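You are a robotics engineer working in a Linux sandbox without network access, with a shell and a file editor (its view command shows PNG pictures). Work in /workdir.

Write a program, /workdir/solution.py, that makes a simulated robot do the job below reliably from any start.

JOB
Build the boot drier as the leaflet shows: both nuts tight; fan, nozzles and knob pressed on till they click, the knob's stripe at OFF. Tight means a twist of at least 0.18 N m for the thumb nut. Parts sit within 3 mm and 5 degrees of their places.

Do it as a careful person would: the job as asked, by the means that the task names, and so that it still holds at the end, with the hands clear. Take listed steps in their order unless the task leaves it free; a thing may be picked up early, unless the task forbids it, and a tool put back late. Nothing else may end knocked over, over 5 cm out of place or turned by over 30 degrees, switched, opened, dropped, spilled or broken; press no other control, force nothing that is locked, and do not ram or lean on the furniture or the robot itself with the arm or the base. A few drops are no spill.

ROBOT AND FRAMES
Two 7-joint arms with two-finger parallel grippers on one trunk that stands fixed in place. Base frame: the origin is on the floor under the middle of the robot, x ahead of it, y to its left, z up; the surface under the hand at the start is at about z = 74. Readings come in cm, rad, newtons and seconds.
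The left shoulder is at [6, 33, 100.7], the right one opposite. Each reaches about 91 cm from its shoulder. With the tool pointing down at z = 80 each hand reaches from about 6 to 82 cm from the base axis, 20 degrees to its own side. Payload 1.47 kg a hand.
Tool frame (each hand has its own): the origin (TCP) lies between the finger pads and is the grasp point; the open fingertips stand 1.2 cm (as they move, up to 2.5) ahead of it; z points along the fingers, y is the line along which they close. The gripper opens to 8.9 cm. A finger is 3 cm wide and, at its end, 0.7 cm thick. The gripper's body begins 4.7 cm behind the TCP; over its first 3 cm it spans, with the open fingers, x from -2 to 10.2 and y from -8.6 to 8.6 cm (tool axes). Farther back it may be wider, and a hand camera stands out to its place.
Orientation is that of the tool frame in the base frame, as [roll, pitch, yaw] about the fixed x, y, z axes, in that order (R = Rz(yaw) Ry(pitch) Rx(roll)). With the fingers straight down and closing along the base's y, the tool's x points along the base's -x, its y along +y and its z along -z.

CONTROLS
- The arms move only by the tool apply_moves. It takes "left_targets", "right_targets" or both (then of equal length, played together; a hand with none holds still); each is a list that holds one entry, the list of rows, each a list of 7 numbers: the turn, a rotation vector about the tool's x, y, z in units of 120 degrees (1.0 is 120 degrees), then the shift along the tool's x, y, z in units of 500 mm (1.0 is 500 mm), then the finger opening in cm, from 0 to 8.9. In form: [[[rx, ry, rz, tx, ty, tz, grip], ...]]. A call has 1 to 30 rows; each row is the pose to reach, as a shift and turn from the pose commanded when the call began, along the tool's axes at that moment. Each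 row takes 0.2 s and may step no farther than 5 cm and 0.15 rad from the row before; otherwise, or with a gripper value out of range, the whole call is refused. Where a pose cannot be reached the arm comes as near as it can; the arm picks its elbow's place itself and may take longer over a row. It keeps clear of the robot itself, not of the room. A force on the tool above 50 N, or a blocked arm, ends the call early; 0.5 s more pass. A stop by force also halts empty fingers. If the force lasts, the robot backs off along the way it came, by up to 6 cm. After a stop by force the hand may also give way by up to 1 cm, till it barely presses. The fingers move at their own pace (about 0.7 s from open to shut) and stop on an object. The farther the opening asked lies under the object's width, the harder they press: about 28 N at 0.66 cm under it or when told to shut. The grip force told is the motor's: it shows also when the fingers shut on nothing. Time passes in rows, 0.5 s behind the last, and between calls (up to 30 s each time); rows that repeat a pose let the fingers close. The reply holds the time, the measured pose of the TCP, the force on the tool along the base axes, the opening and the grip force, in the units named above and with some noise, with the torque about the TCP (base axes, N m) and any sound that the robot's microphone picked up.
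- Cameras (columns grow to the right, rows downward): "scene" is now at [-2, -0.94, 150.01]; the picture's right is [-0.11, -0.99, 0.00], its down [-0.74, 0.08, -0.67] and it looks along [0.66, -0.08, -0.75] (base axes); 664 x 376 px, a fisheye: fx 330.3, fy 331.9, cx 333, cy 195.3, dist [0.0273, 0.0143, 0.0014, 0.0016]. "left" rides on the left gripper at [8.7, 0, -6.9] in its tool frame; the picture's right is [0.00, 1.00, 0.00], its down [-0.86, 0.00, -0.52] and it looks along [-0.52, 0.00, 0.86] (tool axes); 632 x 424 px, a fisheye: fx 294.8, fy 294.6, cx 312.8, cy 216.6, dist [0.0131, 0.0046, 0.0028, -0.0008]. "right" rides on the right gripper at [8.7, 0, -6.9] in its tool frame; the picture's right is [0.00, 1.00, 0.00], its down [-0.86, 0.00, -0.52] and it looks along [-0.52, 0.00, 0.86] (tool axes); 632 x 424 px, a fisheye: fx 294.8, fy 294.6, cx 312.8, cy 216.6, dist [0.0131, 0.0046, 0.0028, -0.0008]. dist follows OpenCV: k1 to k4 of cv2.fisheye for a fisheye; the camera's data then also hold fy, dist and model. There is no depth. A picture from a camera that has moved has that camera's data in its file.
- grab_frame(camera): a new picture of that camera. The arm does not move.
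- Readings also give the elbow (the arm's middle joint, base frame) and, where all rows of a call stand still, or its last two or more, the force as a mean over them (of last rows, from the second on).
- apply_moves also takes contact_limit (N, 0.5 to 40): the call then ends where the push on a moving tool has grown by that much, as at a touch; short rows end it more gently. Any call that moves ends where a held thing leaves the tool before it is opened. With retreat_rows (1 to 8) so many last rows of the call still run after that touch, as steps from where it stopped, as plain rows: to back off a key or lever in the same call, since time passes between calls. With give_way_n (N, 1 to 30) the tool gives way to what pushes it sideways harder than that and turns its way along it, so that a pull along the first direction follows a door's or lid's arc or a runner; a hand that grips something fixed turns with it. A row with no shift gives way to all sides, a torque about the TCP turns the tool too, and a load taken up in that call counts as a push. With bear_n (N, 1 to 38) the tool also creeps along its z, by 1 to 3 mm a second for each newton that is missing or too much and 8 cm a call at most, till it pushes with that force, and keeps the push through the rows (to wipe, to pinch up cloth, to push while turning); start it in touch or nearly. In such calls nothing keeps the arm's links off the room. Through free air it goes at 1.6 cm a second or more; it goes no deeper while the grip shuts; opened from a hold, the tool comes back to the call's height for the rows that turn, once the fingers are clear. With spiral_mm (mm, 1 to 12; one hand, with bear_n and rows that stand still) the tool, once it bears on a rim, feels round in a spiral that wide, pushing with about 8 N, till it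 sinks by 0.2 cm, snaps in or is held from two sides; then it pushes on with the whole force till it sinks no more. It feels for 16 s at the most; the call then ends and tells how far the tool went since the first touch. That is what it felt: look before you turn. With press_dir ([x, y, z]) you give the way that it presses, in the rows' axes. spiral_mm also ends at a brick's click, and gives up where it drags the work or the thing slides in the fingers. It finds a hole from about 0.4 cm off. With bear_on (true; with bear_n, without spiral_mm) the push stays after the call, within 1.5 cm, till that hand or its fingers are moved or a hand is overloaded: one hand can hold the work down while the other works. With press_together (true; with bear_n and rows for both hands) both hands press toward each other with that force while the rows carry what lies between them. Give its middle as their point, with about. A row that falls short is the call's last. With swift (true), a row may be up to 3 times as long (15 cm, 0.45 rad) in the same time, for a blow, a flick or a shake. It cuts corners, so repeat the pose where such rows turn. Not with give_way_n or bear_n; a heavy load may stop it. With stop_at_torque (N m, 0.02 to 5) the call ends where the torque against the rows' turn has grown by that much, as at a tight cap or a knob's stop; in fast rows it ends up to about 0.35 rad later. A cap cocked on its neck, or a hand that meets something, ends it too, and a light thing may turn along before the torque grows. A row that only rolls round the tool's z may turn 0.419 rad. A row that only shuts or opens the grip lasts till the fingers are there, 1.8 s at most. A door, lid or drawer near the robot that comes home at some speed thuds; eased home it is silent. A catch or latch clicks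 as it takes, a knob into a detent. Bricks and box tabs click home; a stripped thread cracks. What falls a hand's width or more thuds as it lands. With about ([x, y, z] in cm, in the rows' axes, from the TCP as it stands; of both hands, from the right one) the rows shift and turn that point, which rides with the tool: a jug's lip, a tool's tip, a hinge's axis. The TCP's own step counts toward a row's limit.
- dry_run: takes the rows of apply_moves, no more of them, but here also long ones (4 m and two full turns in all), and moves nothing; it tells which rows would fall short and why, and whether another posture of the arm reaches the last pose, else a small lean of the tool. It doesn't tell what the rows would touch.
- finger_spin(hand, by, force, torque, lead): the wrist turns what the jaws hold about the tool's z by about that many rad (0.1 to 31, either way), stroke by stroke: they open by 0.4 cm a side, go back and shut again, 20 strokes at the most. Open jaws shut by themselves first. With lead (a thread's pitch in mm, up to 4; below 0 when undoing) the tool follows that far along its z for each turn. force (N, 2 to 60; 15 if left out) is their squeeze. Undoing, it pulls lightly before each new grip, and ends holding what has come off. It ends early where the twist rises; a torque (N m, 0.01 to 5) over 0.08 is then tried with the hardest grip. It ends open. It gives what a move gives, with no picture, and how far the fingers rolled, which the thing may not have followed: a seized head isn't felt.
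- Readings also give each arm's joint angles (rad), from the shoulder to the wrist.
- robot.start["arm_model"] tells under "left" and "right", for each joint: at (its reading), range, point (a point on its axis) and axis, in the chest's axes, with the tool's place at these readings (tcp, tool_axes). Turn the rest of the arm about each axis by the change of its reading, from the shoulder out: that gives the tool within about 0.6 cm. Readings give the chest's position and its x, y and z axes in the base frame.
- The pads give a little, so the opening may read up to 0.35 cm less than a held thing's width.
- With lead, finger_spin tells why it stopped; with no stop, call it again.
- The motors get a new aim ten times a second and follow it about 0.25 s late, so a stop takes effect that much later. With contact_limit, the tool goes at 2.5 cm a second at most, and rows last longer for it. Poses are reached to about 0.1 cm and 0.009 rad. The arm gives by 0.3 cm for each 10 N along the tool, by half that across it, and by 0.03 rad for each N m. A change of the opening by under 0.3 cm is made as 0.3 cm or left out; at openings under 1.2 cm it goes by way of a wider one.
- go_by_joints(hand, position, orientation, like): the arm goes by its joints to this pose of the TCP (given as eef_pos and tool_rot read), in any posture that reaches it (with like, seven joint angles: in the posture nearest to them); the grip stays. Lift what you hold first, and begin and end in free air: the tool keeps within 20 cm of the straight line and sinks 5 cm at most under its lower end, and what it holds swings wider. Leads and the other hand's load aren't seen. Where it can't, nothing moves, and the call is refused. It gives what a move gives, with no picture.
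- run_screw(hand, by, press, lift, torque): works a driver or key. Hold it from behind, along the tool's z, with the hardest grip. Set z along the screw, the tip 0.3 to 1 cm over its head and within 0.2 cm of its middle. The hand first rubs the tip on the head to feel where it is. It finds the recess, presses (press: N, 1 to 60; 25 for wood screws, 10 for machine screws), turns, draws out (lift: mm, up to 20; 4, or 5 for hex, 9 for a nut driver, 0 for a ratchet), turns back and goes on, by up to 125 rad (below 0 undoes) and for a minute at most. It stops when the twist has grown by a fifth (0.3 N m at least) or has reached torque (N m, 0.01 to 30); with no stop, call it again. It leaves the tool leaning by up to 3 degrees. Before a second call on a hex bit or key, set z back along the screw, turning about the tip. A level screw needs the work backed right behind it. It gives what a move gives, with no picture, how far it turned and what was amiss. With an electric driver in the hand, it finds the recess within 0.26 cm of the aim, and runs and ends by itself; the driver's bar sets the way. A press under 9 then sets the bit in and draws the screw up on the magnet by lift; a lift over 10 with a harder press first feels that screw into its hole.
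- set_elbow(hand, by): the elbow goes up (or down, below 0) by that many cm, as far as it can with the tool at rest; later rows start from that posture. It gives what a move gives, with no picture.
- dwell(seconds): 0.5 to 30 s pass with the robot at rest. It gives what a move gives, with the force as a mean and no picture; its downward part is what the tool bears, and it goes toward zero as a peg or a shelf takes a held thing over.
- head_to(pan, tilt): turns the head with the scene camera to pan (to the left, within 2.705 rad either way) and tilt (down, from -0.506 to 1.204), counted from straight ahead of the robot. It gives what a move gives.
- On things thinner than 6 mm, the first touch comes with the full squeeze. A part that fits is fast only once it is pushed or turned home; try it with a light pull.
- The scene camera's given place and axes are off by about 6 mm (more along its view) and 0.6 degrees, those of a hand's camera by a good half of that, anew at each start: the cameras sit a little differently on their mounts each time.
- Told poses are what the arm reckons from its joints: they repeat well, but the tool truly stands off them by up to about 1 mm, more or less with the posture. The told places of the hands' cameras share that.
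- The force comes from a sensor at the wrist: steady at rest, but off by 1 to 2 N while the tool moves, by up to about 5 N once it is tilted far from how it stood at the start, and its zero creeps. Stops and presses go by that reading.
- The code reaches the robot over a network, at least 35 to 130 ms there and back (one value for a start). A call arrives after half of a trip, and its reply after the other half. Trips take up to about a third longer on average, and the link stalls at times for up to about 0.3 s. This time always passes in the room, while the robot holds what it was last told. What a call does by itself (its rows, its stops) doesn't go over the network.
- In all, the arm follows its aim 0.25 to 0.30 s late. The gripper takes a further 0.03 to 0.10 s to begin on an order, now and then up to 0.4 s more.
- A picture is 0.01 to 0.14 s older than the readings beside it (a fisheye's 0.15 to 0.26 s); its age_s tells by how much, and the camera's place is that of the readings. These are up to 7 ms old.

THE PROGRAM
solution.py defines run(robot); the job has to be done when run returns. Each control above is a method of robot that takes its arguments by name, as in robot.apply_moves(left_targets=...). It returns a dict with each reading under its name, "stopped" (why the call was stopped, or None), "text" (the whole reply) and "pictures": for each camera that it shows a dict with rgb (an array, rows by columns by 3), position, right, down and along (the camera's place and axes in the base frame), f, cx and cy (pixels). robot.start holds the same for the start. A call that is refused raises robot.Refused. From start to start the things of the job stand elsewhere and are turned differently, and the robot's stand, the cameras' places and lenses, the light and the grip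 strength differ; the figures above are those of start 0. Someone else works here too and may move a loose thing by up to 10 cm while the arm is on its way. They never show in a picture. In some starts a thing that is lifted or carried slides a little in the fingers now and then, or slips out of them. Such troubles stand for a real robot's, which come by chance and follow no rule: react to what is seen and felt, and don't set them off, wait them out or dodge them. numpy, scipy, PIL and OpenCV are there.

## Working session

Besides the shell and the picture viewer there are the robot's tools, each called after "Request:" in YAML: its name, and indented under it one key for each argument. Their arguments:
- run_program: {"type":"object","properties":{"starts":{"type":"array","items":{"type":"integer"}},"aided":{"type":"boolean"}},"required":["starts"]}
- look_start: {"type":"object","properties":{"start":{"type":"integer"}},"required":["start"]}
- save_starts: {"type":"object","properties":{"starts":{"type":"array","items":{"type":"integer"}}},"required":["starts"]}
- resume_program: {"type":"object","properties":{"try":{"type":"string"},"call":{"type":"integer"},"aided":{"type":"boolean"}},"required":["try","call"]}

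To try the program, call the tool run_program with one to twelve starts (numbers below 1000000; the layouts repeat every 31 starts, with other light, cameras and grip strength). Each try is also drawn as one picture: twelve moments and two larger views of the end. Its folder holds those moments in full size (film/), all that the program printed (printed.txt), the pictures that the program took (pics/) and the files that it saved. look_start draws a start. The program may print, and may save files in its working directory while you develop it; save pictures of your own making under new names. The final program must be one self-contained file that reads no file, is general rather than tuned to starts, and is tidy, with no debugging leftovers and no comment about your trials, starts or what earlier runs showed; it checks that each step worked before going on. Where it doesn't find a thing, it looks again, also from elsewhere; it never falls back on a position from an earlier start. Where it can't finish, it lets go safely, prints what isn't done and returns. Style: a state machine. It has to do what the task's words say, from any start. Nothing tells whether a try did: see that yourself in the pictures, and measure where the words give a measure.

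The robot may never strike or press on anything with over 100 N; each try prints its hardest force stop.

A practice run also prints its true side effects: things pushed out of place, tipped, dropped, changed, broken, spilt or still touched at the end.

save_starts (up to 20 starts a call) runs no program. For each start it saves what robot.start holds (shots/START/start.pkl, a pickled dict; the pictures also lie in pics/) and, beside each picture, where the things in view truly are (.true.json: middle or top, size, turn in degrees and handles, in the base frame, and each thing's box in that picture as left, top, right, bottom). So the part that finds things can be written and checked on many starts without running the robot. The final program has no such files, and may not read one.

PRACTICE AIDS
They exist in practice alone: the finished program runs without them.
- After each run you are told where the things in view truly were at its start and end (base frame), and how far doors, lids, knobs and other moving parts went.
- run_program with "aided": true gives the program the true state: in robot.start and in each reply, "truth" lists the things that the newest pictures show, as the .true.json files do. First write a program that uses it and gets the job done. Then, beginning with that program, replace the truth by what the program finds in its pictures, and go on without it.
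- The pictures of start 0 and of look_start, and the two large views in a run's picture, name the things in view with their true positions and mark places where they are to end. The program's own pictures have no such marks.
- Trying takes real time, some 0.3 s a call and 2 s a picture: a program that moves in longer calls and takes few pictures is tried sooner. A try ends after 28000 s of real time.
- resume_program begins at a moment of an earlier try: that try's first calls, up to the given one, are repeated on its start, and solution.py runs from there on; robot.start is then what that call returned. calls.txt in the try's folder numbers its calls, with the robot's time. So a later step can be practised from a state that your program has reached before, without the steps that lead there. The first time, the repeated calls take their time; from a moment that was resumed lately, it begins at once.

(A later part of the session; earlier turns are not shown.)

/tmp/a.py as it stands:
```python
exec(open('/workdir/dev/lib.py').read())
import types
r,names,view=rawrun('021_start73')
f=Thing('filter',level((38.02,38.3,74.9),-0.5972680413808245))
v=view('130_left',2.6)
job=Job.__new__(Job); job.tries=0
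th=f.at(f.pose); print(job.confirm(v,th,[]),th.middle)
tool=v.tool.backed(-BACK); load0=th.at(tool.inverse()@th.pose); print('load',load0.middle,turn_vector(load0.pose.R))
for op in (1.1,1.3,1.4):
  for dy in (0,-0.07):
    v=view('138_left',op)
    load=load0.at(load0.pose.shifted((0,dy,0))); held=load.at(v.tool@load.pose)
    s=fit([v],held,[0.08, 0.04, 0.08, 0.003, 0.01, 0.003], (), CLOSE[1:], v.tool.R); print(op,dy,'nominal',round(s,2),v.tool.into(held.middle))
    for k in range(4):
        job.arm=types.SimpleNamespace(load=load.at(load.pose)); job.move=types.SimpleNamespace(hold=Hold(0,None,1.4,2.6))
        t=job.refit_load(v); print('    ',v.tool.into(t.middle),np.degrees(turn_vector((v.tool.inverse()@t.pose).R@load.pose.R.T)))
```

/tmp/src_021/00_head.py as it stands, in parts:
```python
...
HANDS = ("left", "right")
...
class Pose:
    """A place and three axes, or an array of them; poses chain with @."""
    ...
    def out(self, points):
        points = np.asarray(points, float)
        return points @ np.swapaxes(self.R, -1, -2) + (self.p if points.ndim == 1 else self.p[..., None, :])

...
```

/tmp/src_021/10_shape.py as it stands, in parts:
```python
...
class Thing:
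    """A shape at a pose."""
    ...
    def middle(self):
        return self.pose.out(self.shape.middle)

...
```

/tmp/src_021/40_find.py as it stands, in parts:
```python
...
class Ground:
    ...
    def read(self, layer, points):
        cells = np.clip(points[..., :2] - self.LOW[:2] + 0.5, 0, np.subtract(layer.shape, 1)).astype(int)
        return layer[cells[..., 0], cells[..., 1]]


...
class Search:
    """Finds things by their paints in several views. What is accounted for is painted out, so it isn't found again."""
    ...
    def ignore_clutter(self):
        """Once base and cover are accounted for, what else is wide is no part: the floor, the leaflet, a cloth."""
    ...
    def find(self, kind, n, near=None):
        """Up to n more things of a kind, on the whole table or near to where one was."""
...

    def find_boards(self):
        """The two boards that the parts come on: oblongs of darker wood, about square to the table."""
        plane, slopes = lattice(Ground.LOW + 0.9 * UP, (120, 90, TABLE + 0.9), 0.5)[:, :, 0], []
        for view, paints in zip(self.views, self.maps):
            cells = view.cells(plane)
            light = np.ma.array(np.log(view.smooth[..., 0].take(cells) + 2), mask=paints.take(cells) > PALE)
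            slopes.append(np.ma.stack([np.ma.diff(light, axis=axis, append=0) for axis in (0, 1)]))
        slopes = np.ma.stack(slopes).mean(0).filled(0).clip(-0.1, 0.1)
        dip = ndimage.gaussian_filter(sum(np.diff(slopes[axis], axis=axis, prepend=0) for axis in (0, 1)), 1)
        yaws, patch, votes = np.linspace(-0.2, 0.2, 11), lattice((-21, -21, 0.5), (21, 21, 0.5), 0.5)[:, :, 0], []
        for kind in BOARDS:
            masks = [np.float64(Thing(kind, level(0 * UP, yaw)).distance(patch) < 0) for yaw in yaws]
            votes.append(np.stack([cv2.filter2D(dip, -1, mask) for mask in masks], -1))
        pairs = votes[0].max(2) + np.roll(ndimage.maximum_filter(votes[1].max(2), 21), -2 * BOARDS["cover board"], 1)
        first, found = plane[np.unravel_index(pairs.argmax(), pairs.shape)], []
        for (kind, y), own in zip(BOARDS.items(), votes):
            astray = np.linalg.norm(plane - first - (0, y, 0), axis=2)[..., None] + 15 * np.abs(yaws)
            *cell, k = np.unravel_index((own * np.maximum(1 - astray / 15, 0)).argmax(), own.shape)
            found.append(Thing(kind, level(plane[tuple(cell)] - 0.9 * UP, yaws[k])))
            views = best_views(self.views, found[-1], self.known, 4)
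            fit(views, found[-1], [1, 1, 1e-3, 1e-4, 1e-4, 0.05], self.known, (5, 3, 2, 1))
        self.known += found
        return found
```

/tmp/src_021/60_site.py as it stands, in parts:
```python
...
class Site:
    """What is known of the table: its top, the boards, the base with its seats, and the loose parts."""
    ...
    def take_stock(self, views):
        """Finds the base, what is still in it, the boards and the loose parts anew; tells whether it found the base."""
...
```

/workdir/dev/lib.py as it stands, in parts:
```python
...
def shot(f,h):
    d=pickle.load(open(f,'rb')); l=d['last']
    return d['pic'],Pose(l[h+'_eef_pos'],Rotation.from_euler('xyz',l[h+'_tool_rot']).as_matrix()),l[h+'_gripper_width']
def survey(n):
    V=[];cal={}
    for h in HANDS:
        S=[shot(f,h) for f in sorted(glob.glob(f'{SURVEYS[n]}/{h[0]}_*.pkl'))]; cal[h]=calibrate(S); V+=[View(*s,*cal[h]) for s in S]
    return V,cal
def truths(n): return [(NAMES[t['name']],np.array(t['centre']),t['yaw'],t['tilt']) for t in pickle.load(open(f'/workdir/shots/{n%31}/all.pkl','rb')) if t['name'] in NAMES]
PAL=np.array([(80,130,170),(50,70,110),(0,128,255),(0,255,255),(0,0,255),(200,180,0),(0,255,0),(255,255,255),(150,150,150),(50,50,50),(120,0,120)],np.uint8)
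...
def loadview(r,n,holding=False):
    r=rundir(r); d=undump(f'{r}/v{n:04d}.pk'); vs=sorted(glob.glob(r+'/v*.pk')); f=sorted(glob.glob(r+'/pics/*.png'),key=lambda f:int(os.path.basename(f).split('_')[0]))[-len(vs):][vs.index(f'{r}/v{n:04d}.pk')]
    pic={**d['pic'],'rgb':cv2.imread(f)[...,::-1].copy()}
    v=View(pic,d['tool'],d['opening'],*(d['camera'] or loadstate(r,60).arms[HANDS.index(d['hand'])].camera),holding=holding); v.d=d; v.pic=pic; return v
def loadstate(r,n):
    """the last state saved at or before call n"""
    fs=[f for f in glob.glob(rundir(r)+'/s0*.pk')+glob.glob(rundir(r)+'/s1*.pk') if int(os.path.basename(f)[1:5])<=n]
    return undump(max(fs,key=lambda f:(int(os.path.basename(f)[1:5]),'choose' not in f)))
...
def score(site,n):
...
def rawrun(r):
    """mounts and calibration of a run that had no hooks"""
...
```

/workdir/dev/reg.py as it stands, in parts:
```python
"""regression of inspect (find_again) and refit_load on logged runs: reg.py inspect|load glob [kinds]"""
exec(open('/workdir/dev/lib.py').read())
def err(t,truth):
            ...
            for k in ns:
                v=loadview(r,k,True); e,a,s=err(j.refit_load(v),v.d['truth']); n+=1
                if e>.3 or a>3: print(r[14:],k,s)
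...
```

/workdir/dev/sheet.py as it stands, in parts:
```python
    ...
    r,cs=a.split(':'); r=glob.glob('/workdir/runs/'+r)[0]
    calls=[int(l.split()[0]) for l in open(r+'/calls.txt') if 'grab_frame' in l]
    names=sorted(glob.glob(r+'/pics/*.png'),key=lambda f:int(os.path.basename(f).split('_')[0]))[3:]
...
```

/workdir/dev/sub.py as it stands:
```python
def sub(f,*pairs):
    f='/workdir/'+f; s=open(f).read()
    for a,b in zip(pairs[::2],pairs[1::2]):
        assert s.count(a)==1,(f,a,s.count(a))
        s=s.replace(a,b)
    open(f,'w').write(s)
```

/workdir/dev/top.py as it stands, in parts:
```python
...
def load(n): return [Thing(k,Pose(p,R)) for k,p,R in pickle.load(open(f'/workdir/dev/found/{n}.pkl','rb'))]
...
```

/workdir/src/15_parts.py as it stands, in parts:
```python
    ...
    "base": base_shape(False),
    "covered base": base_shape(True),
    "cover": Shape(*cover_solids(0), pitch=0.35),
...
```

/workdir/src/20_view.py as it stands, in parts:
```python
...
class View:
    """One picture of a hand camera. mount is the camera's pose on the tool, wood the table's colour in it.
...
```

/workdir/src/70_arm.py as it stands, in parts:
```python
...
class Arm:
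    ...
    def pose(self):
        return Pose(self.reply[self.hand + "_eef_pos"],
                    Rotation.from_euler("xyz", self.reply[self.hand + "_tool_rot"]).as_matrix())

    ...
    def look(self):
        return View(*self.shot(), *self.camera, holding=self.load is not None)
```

```bash
cd /workdir; cat /tmp/bash_jobs.1000/e40cb0c14ef0/stdout /tmp/bash_jobs.1000/e40cb0c14ef0/stderr; sed -i "s/v=view('138_left',op)/v=view('138_left',op-0.2*(len(sys.argv)>1))/; s/for op in (1.1,1.3,1.4)/for op in (1.4,)/; s/range(4)/range(8)/" /tmp/a.py; python3 /tmp/a.py 1
```

```text
==> /tmp/reg_new_a.txt <==
020_start0 141 filter [49.67 -8.28 82.61] err 0.30 tilt 0/0 dyaw 0.0
020_start18 486 nozzle [63.29 -3.36 99.94] err 0.38 tilt 4/0 dyaw 0.0
020_start18 488 nozzle [63.23 -3.01 98.66] err 0.32 tilt 0/4 dyaw 0.0
020_start22 534 nozzle [63.76  8.04 99.51] err 0.34 tilt 2/1 dyaw 0.0
020_start22 536 nozzle [63.87  7.93 97.77] err 0.37 tilt 2/1 dyaw 0.0
020_start22 545 nozzle [63.9   7.63 99.4 ] err 0.48 tilt 3/1 dyaw 0.0
020_start22 547 nozzle [63.92  7.86 98.4 ] err 0.47 tilt 2/3 dyaw 0.0
020_start24 395 short tube [62.65  5.41 90.06] err 0.38 tilt 0/0 dyaw 0.0
020_start24 397 short tube [62.72  5.64 88.48] err 0.39 tilt 0/0 dyaw 0.0
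020_start24 488 nozzle [54.    5.92 99.73] err 0.50 tilt 9/2 dyaw 0.0
020_start24 490 nozzle [53.94  5.85 98.03] err 0.51 tilt 9/2 dyaw 0.0
020_start24 492 nozzle [54.15  5.49 98.02] err 0.51 tilt 0/6 dyaw 0.0
020_start30 92 filter [53.27 -9.53 84.22] err 0.45 tilt 0/1 dyaw 0.0
020_start30 94 filter [53.31 -9.53 82.58] err 0.39 tilt 0/1 dyaw 0.0
020_start30 101 filter [53.49 -9.66 82.6 ] err 0.32 tilt 0/1 dyaw 0.0
020_start30 108 filter [53.25 -9.44 82.59] err 0.31 tilt 0/2 dyaw 0.0
398 cases 409 s

==> /tmp/reg_new_b.txt <==
018_start0 357 nut [49.61  7.61 82.98] err 0.19 tilt 10/0 dyaw 0.0
018_start27 241 knob [61.55  9.93 82.57] err 0.06 tilt 0/0 dyaw -1.9
019_start10 422 nozzle [46.52  4.66 95.09] err 0.35 tilt 0/0 dyaw 0.0
019_start15 359 long tube [68.2  16.59 92.57] err 1.00 tilt 0/0 dyaw 0.0
019_start15 361 long tube [68.05 16.62 90.96] err 0.99 tilt 0/0 dyaw 0.0
019_start15 369 long tube [68.   16.61 92.65] err 0.98 tilt 1/0 dyaw 0.0
019_start15 371 long tube [68.02 16.61 90.92] err 0.94 tilt 0/1 dyaw 0.0
019_start15 379 long tube [67.93 16.61 92.64] err 0.96 tilt 0/0 dyaw 0.0
019_start15 381 long tube [67.98 16.67 90.97] err 0.92 tilt 0/0 dyaw 0.0
019_start16 283 knob [45.36 -0.11 80.84] err 0.11 tilt 0/0 dyaw -1.6
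019_start18 220 filter [ 59.58 -13.94  85.42] err 0.50 tilt 12/13 dyaw 0.0
019_start18 222 filter [ 58.55 -14.11  82.58] err 0.45 tilt 0/2 dyaw 0.0
019_start18 232 filter [ 58.36 -14.12  84.27] err 0.46 tilt 0/1 dyaw 0.0
019_start18 234 filter [ 58.46 -13.99  82.58] err 0.46 tilt 0/2 dyaw 0.0
019_start18 247 filter [55.98 41.04 79.46] err 0.44 tilt 0/2 dyaw 0.0
019_start28 109 filter [58.44 -1.05 84.39] err 0.44 tilt 0/0 dyaw 0.0
019_start28 111 filter [58.4  -0.99 82.6 ] err 0.45 tilt 0/0 dyaw 0.0
019_start4 198 knob [39.51 -0.92 82.6 ] err 0.02 tilt 0/1 dyaw -1.7
019_start4 263 long tube [53.03 12.07 92.58] err 0.35 tilt 0/3 dyaw 0.0
019_start6 262 nut [60.71 13.22 84.21] err 0.15 tilt 3/9 dyaw 0.0
019_start6 264 nut [60.61 13.23 83.11] err 0.16 tilt 2/9 dyaw 0.0
674 cases 593 s
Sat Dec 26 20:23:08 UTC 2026
True [38.03 38.25 77.13]
load [-3.43  0.07  3.05] [-2.22 -2.22 -0.  ]
1.4 0 nominal 0.63 [-3.55  0.    3.07]
     [-3.55  0.    3.07] [-0.04 -0.33 -0.08]
     [-3.55  0.    3.07] [-0.04 -0.33 -0.08]
     [-3.55  0.    3.07] [-0.04 -0.33 -0.08]
     [-3.55  0.    3.07] [-0.04 -0.33 -0.08]
     [-3.55  0.    3.07] [-0.04 -0.33 -0.08]
     [-3.55  0.    3.07] [-0.04 -0.33 -0.08]
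     [-3.55  0.    3.07] [-0.04 -0.33 -0.08]
     [-3.55  0.    3.07] [-0.04 -0.33 -0.08]
1.4 -0.07 nominal 0.63 [-3.55 -0.01  3.07]
     [-3.55 -0.01  3.07] [-0.02 -0.33 -0.04]
     [-3.55 -0.01  3.07] [-0.02 -0.33 -0.04]
     [-3.55 -0.01  3.07] [-0.02 -0.33 -0.04]
     [-3.55 -0.01  3.07] [-0.02 -0.33 -0.04]
     [-3.55 -0.01  3.07] [-0.02 -0.33 -0.04]
     [-3.55 -0.01  3.07] [-0.02 -0.33 -0.04]
     [-3.55 -0.01  3.07] [-0.02 -0.33 -0.04]
     [-3.55 -0.01  3.07] [-0.02 -0.33 -0.04]
```

```bash
cd /workdir; cp /tmp/src_021/20_view.py src/20_view.py; python3 - <<'EOF'
exec(open('/workdir/dev/sub.py').read())
sub('src/70_arm.py','''        return View(*self.shot(), *self.camera, holding=self.load is not None)''','''        picture, tool, opening = self.shot()
        if self.load and self.load.kind == "filter":
            opening -= 0.2  # its long edges run along the pads and can't be told from theirs, so they count as hidden
        return View(picture, tool, opening, *self.camera)''')
sub('dev/lib.py',"""loadstate(r,60).arms[HANDS.index(d['hand'])].camera),holding=holding); v.d=d""","""loadstate(r,60).arms[HANDS.index(d['hand'])].camera)); v.d=d""","v=View(pic,d['tool'],d['opening'],","v=View(pic,d['tool'],d['opening']-0.2*holding,")
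sub('dev/reg.py',"loadview(r,k,True)","loadview(r,k,j.arm.part.kind=='filter')")
EOF
diff -r /tmp/src_021 src; cat dev/hooks.py
```

```text
diff -r /tmp/src_021/70_arm.py src/70_arm.py
96c96,99
<         return View(*self.shot(), *self.camera)
---
>         picture, tool, opening = self.shot()
>         if self.load and self.load.kind == "filter":
>             opening -= 0.2  # its long edges run along the pads and can't be told from theirs, so they count as hidden
>         return View(picture, tool, opening, *self.camera)
diff -r /tmp/src_021/80_job.py src/80_job.py
116c116
<         for gap in (0.8, 0.2, 0.2, 0.2) if seat else (0.2,):
---
>         for gap in (0.8, 0.2, 0.2, 0.2):
124a125,126
>             if not seat:
>                 return self.set_down
129c131
<         return self.insert if seat else self.set_down
---
>         return self.insert
153,154c155,158
<         self.arm.try_move(self.tool_at(-0.15), 0.15, contact_limit=3)
<         if self.height() > 0.5 and self.snags < MOST_SNAGS / 2:
---
>         """Lowers the part till it touches. If it does so too soon at one place after another, that is the table."""
>         if self.arm.try_move(self.tool_at(0.8), contact_limit=6):
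>             self.arm.try_move(self.tool_at(-0.15), 0.15, contact_limit=3)
>         if self.height() > 0.5 and self.tries < 2:
224a229
>             self.tries = 0 if self.move.seat else self.tries + 1
# ---- dev hooks
import pickle, time, resource, io, traceback, base64, zlib
np.set_printoptions(precision=2, suppress=True, linewidth=200)
COUNT=collections.Counter(); LOGF = None; T0=time.time()
def log(*a): print(*a, file=LOGF, flush=True)
NAMES={'boot drier base':'base','charcoal filter':'filter','drier cover':'cover','short air tube':'short tube','long air tube':'long tube','fan wheel':'fan','thumb nut':'nut','air nozzle':'nozzle','timer knob':'knob'}
class Spy:
    def __init__(s, robot): s.r=robot; s.n=globals().get('CALL0',0); s.start=robot.start; s.Refused=robot.Refused; s.t=0; s.truth=None
    def __getattr__(s, name):
        f=getattr(s.r, name)
        def call(**k):
            try: r=f(**k)
            except s.Refused as e:
                log('      REFUSED', name, {a:b for a,b in k.items() if 'targets' not in a}, e); raise
            s.n+=1; s.t=r.get('time', s.t)
            if name=='grab_frame':
                s.truth=r.get('truth'); r['pictures'][k['camera']]['call']=s.n; return r
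            h=k.get('hand') or ('left' if 'left_targets' in k else 'right')
            extra={a:b for a,b in r.items() if a in('heard',) or 'since the first' in a}
            opts={a:b for a,b in k.items() if a not in('left_targets','right_targets','hand','position','orientation','like','press_dir')}
            short='short' in r['text'] or 'reach' in r['text']
            log(f"      #{s.n} {s.t:.0f}s {name[:5]} {h[0]} {opts or ''} p{np.array(r[h+'_eef_pos'])} F{np.array(r[h+'_contact_force'])} w{r[h+'_gripper_width']}", (f"q{np.array(r[h+'_joint angles'])}" if name=='go_by_joints' or not opts else ''), extra or '', r['stopped'] or '',
                [l for l in r['text'].split('\n') if 'short' in l or 'reach' in l or 'rolled' in l or 'slid' in l] or '')
            r.pop('truth',None)
            return r
        return call
class P(pickle.Pickler):
    def persistent_id(s,o):
        if isinstance(o,Spy): return ('robot',0)
        if isinstance(o,Shape):
            for k,v in SHAPES.items():
                if v is o: return ('shape',k)
        if isinstance(o,type) and globals().get(o.__name__) is o: return ('class',o.__name__)
class U(pickle.Unpickler):
    def persistent_load(s,p): return SPY if p[0]=='robot' else SHAPES[p[1]] if p[0]=='shape' else globals()[p[1]]
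def dump(name,o):
    b=io.BytesIO(); P(b).dump(o); open(name,'wb').write(zlib.compress(b.getvalue()))
def undump(b): return U(io.BytesIO(zlib.decompress(b))).load()
def deg(v): return np.degrees(v)
def told(thing):
    s=f"{thing.kind} {thing.middle} tilt {deg(angle_between(thing.pose.z,UP)):.1f} yaw {deg(thing.pose.yaw):.1f}"
    kind=thing.kind.replace('covered ','').replace('drier','base')
    T=[t for t in SPY.truth or [] if NAMES.get(t['name'])==kind]
    if T:
        c=thing.pose.out((0,-2.5,0)) if kind=='base' else thing.middle
        t=min(T,key=lambda t:np.linalg.norm(np.array(t['centre'])-c)); e=c-np.array(t['centre'])
        s+=f" | err {e[:2] if kind=='base' else e} true tilt {t['tilt']} yaw {t['yaw']}"
    return s
_shot=Arm.shot
def shot(s):
    r=_shot(s); dump(f'v{SPY.n:04d}.pk',dict(pic={k:v for k,v in r[0].items() if k!='rgb'},tool=r[1],opening=r[2],hand=s.hand,camera=s.camera,truth=SPY.truth,load=s.load)); return r
Arm.shot=shot
SUP=[]; _fit=fit
def fit(*a,**k):
    r=_fit(*a,**k); SUP.append(round(r,2)); return r
def wrap(cls,name,after,before=None):
    f=getattr(cls,name)
    def g(s,*a,**k):
        SUP.clear(); t=time.process_time(); b=before(s,*a) if before else None
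        try: r=f(s,*a,**k)
        except Snag as e: log('   ',name,'SNAG',e,SUP[-5:]); raise
        log('   ',name,f'[{time.process_time()-t:.1f}s]',after(s,r,b,*a)); return r
    g.__name__=name; setattr(cls,name,g)
def dmove(m):
    if m is None: return 'NONE'
    if m.seat: m=m._replace(goal=m.seat.pose@m.goal)
    a,b=[deg(angle_between((p@m.hold.tool).z,-UP)) for p in(m.start,m.goal)]
    return f"{m.part.kind} {m.arm.hand} tool tilt {a:.0f}/{b:.0f} from {m.start.p} to {m.goal.p} {'SEAT' if m.seat else 'spot tilt %.0f'%deg(angle_between(m.goal.z,UP))} width {m.hold.width} open {m.hold.opening:.1f} holdcost {m.hold.cost:.1f} hold p {m.hold.tool.p}"
wrap(Site,'take_stock',lambda s,r,b,v:f'{r}\n'+'\n'.join('        '+told(t) for t in [s.base]+s.loose))
wrap(Site,'find_again',lambda s,r,b,p,v:f'{r} moved {p.middle-b} '+told(p),lambda s,p,v:p.middle)
for n in('build_in','set_aside','slide','put_down'): wrap(Planner,n,lambda s,r,b,*a:dmove(r))
exec(HOOKS2)
_run=run
def run(robot):
    global LOGF,SPY,Job
    LOGF=open('log.txt','w'); SPY=Spy(robot); t0=time.time(); J=Job
    def wrap_state(name):
        f=getattr(J,name)
        def g(s):
            if name!='choose': log(f'== {name} #{SPY.n} {SPY.t:.0f}s cpu {time.process_time():.0f} wall {time.time()-t0:.0f}')
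            for arm in s.arms: arm.reply={k:v for k,v in arm.reply.items() if k not in('pictures','truth')}
            dump(f's{SPY.n:04d}_{name}.pk',s)
            COUNT[name]+=1
            if STOP(s,name): raise StopIteration
            try: return f(s)
            except Snag as e: log('!! SNAG',e); raise
        g.__name__=name; setattr(J,name,g)
    for name in STATES: wrap_state(name)
    if RESUME:
        job=undump(base64.b64decode(RESUME[1]))
        for arm in job.arms: arm.reply=robot.start
        first=getattr(job,RESUME[0]); choose=job.choose
        def once(): del job.choose; return first()
        job.choose=once; Job=lambda robot:job
    try: _run(SPY)
    except StopIteration: pass
    except Exception: log(traceback.format_exc()); print(traceback.format_exc()[-700:])
    print(f'sim {SPY.t:.0f}s calls {SPY.n} cpu {time.process_time():.0f} wall {time.time()-t0:.0f} rss {resource.getrusage(0).ru_maxrss/1024:.0f}MB')
```

```bash
cd /workdir; cat > /tmp/c.py <<'EOF'
exec(open('/workdir/dev/lib.py').read())
for a in sys.argv[1:]:
    n,k=map(int,a.split(':'))
    r,names,view=rawrun(f'021_start{n}')
    calls=[int(l.split()[0]) for l in open(r+'/calls.txt') if 'grab_frame' in l]
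    i=calls.index(k); site=Site()
    V=[view(x) for x in names[i:i+12]]
    if k>10: site.base=Thing('covered base',Pose()); [setattr(s,'base',site.base) for s in site.seats]; [setattr(s,'filled',s.kind in('fan','filter','cover')) for s in site.seats]
    site.take_stock(V)
    T={t['name']:t for t in pickle.load(open(f'/workdir/shots/{n%31}/all.pkl','rb'))}
    print(a,[(b.kind,b.middle.round(1).tolist(),round(float(np.degrees(b.pose.yaw)),1),T.get(b.kind,{}).get('centre'),T.get(b.kind,{}).get('yaw')) for b in site.boards],score(site,n) if k<10 else '',flush=True)
EOF
(python3 /tmp/c.py 64:3 64:182 62:3 63:3 65:3 66:3 67:3 & python3 /tmp/c.py 68:3 69:3 70:3 71:3 72:3 73:3; wait) 2>&1 | cut -c1-400
```

```text
68:3 [('tube board', [62.3, -25.8, 75.3], 0.3, None, None), ('cover board', [61.8, 30.2, 74.9], 0.9, None, None)] n=15 worst 0.37 
64:3 [('tube board', [52.7, -15.7, 75.3], 0.1, None, None), ('cover board', [52.6, 42.5, 74.9], -4.3, None, None)] n=15 worst 0.42 
64:182 [('tube board', [52.7, -15.7, 75.3], 0.1, None, None), ('cover board', [52.5, 42.5, 74.9], -4.2, None, None)] 
69:3 [('tube board', [52.4, -25.9, 75.3], 0.4, None, None), ('cover board', [52.5, 31.1, 74.9], -0.0, None, None)] n=15 worst 0.20 
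62:3 [('tube board', [57.2, -30.8, 75.3], 0.2, None, None), ('cover board', [57.5, 26.3, 74.9], -0.1, None, None)] n=15 worst 0.44 short tube at [ 59.73 -14.93  78.59] err 0.38 tilt 119 vs 58; nut at [ 52.26 -43.54  75.18] err 0.51 tilt 41 vs 15
70:3 [('tube board', [52.7, -26.1, 75.3], 0.1, None, None), ('cover board', [52.6, 30.9, 74.9], 0.1, None, None)] n=15 worst 0.42 
63:3 [('tube board', [57.7, -31.1, 75.3], 0.5, None, None), ('cover board', [57.8, 26.5, 74.9], 5.3, None, None)] n=15 worst 0.41 short tube at [ 68.96 -48.53  79.1 ] err 0.46 tilt 0 vs 0; nut at [ 69.78 -42.72  75.65] err 0.48 tilt 0 vs 0
71:3 [('tube board', [52.1, -26.1, 75.3], 0.0, None, None), ('cover board', [52.5, 31.0, 74.9], -0.1, None, None)] n=15 worst 0.40 
65:3 [('tube board', [52.6, -31.1, 75.3], 0.0, None, None), ('cover board', [52.9, 28.0, 74.9], -0.7, None, None)] n=15 worst 0.42 
72:3 [('tube board', [47.6, -30.7, 75.3], 0.0, None, None), ('cover board', [47.4, 31.1, 75.0], 1.5, None, None)] n=15 worst 0.43 nozzle at [ 43.17 -29.58  77.3 ] err 0.45 tilt 0 vs 0; nozzle at [ 46.7  -22.98  76.7 ] err 0.46 tilt 90 vs 90; short tube at [ 48.6  -48.58  79.1 ] err 0.47 tilt 0 vs 0; nut at [ 46.33 -42.4   75.65] err 0.46 tilt 0 vs 0; knob at [ 40.93 -37.01  75.91] err 0.54 tilt 0 
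66:3 [('tube board', [52.2, -20.8, 75.3], -0.0, None, None), ('cover board', [52.5, 36.0, 74.9], -0.0, None, None)] n=15 worst 0.29 
73:3 [('tube board', [52.5, -25.8, 75.3], 0.0, None, None), ('cover board', [52.4, 31.0, 74.9], 0.0, None, None)] n=15 worst 0.21 
67:3 [('tube board', [57.5, -26.1, 75.3], 0.1, None, None), ('cover board', [57.8, 30.9, 74.9], -0.1, None, None)] n=15 worst 0.26 
```

```bash
cd /workdir; cat > /tmp/d.py <<'EOF'
exec(open('/workdir/dev/lib.py').read())
import inspect
src=open('/workdir/src/40_find.py').read(); body=src[src.index('    def find_boards'):]
import textwrap
variants={}
for name,(a,b) in {'now':('',''),'10':('1 - astray / 15','1 - astray / 10'),'8':('1 - astray / 15','1 - astray / 8')}.items():
    ns=dict(globals()); exec(textwrap.dedent(body.replace(a,b) if a else body),ns); variants[name]=ns['find_boards']
for a in sys.argv[1:]:
    n=int(a)
    if n>=62: r,names,view=rawrun(f'021_start{n}'); V=[view(x) for x in names[:12]]
    else: V=survey(n)[0]
    s=Search(V); s.find('base',1); s.find('cover',1); s.ignore_clutter(); known=list(s.known); out=[]
    for name,f in variants.items():
        s.known=list(known); B=f(s); out.append((B[1].middle-B[0].middle)[:2].round(1).tolist()+[round(float(np.degrees(B[1].pose.yaw)),1)])
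    print(n,n%31,out,'' if out[0]==out[1]==out[2] else '<<<',flush=True)
EOF
(python3 /tmp/d.py 72 62 63 64 65 68 31 32 33 34 35 36 37 38 39 40 41 & python3 /tmp/d.py 42 43 44 45 46 47 49 50 51 53 55 56 57 58 59 60; wait) 2>&1 | sort -n
```

```text
31 0 [[0.0, 57.0, -0.1], [0.0, 57.0, -0.1], [0.0, 57.0, -0.1]] 
32 1 [[0.2, 57.5, 5.2], [0.2, 57.5, 5.2], [0.2, 57.5, 5.2]] 
33 2 [[-0.2, 58.1, -4.2], [-0.2, 58.1, -4.2], [-0.2, 58.1, -4.2]] 
34 3 [[0.3, 58.9, -1.0], [0.3, 58.9, -1.0], [0.3, 58.9, -1.0]] 
35 4 [[-0.0, 57.0, 0.1], [-0.0, 57.0, 0.1], [-0.0, 57.0, 0.1]] 
36 5 [[-0.0, 56.7, 0.1], [-0.0, 56.7, 0.1], [-0.0, 56.8, 0.2]] <<<
37 6 [[-0.5, 56.2, 0.5], [-0.5, 56.2, 0.5], [-0.5, 56.3, 0.5]] <<<
38 7 [[-0.1, 56.8, 0.1], [-0.1, 56.9, 0.1], [-0.1, 56.9, 0.1]] <<<
39 8 [[0.4, 57.0, -0.0], [0.3, 57.0, 0.0], [0.3, 57.0, 0.0]] <<<
40 9 [[0.1, 57.0, 0.1], [0.1, 57.0, 0.1], [0.1, 57.0, 0.1]] 
41 10 [[0.1, 57.0, -0.0], [0.1, 57.0, -0.1], [0.1, 57.0, -0.1]] <<<
42 11 [[-0.1, 57.0, 0.1], [-0.1, 57.0, 0.1], [-0.1, 57.0, 0.1]] 
43 12 [[-0.1, 56.6, 2.4], [-0.1, 56.6, 2.4], [-0.1, 56.6, 2.4]] 
44 13 [[0.2, 57.1, -0.2], [0.2, 57.1, -0.2], [0.2, 57.1, -0.1]] <<<
45 14 [[-0.5, 57.4, -4.8], [-0.5, 57.4, -4.8], [-0.5, 57.4, -4.8]] 
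46 15 [[0.1, 56.9, 0.0], [0.1, 56.9, 0.0], [0.1, 56.9, 0.0]] 
47 16 [[0.2, 57.0, -0.0], [0.2, 57.0, -0.0], [0.2, 57.0, -0.0]] 
49 18 [[-0.1, 57.0, 0.1], [-0.1, 57.0, 0.1], [-0.1, 57.0, 0.1]] 
50 19 [[-0.1, 56.9, 0.1], [-0.1, 56.9, 0.1], [-0.1, 56.9, 0.1]] 
51 20 [[-0.0, 56.9, -0.4], [-0.0, 56.9, -0.4], [-0.0, 56.9, -0.4]] 
53 22 [[0.0, 57.1, -0.0], [0.0, 57.1, -0.0], [0.0, 57.1, -0.0]] 
55 24 [[0.8, 56.4, -0.1], [0.8, 56.4, -0.1], [0.8, 56.4, -0.1]] 
56 25 [[0.1, 57.0, -0.3], [0.1, 57.0, -0.3], [0.1, 57.0, -0.3]] 
57 26 [[1.3, 55.2, -2.8], [1.3, 55.2, -2.8], [1.3, 55.2, -2.8]] 
58 27 [[0.4, 58.5, 5.1], [0.4, 58.5, 5.1], [0.4, 58.5, 5.1]] 
59 28 [[0.3, 57.1, 0.1], [0.3, 57.1, 0.1], [0.3, 57.1, 0.1]] 
60 29 [[0.0, 57.0, -0.1], [0.0, 57.0, -0.1], [0.0, 57.0, -0.1]] 
62 0 [[0.3, 57.1, -0.1], [0.3, 57.1, -0.1], [0.3, 57.1, -0.1]] 
63 1 [[0.1, 57.5, 5.3], [0.1, 57.5, 5.3], [0.1, 57.5, 5.3]] 
64 2 [[-0.1, 58.3, -4.3], [-0.1, 58.3, -4.3], [-0.1, 58.3, -4.3]] 
65 3 [[0.2, 59.0, -0.7], [0.2, 59.1, -0.7], [0.2, 59.1, -0.7]] <<<
68 6 [[-0.5, 56.0, 0.9], [-0.5, 56.0, 0.9], [-0.5, 56.0, 0.9]] 
72 10 [[-0.2, 61.8, 1.5], [-0.1, 57.0, -0.2], [-0.1, 57.0, -0.2]] <<<
```

```bash
cd /workdir; sed -i 's#1 - astray / 15#1 - astray / 10#' src/40_find.py; python3 dev/build.py final; awk 'length>120' solution.py; sed -n '/def carry/,/def drag/p' solution.py
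```

```text
1923 lines
    def carry(self):
        """Brings the part to just above where it goes, lining it up by what the camera sees of both."""
        arm, seat = self.arm, self.move.seat
        entry = LEAFLET[seat.kind].entry if seat else 0.6
        self.travel(arm, self.tool_at(entry + 2.5))
        for gap in (0.8, 0.2, 0.2, 0.2):
            if not self.holding():
                raise Snag(f"the {arm.part.kind} slipped out")
            view = arm.look()
            held = self.refit_load(view)
            if seat and seat.kind != "cover":
                self.refit_base(view, held)
            if angle_between(held.pose.z, self.goal.z) > 0.45 or not self.planner.fits(self.tool_at(0), self.move):
                raise Snag(f"the {arm.part.kind} has slid too far in the fingers")
            if not seat:
                return self.set_down
            arm.move(self.tool_at(entry + gap), contact_limit=6)
            miss = self.goal.inverse() @ held.pose
            if gap < 0.5 and np.linalg.norm(miss.p[:2]) < 0.25 and np.linalg.norm(turn_vector(miss.R)) < 0.05:
                break
        return self.insert

    def insert(self):
        """Lowers the part till it touches, feels for the way in if it stands on a rim, and presses it home."""
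        arm, step = self.arm, LEAFLET[self.move.seat.kind]
        arm.clicked, highest = False, 3.0
        if arm.try_move(self.tool_at(step.entry - 0.5), 0.08, contact_limit=3):
            arm.try_move(self.tool_at(-0.3), 0.15, contact_limit=step.touch)
        while self.holding() and not arm.clicked and 0.35 < self.height() < highest:
            highest = self.height() - 0.3
            arm.press(step.push, 2, spiral_mm=step.feel)
        for force in (27, 32, 37):
            if step.clicks and self.holding() and not arm.clicked and self.height() < 0.6:
                arm.press(force)
        if self.holding() and (arm.clicked if step.clicks else self.height() < 0.35):
            self.site.fill(self.move.seat, arm.part)
            return self.release
        arm.move(arm.pose.shifted((step.entry + 2.5 - self.height()) * UP), 1.0, contact_limit=15)
        if self.tries + 1 == len(NUDGES):
            raise Snag(f"the {arm.part.kind} doesn't go in")
        self.tries += 1
        return self.carry

    def set_down(self):
        """Lowers the part till it touches. If it does so too soon at one place after another, that is the table."""
        if self.arm.try_move(self.tool_at(0.8), contact_limit=6):
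            self.arm.try_move(self.tool_at(-0.15), 0.15, contact_limit=3)
        if self.height() > 0.5 and self.tries < 2:
            raise Snag(f"something is in the way under the {self.arm.part.kind}")
        return self.release

    def drag(self):
```

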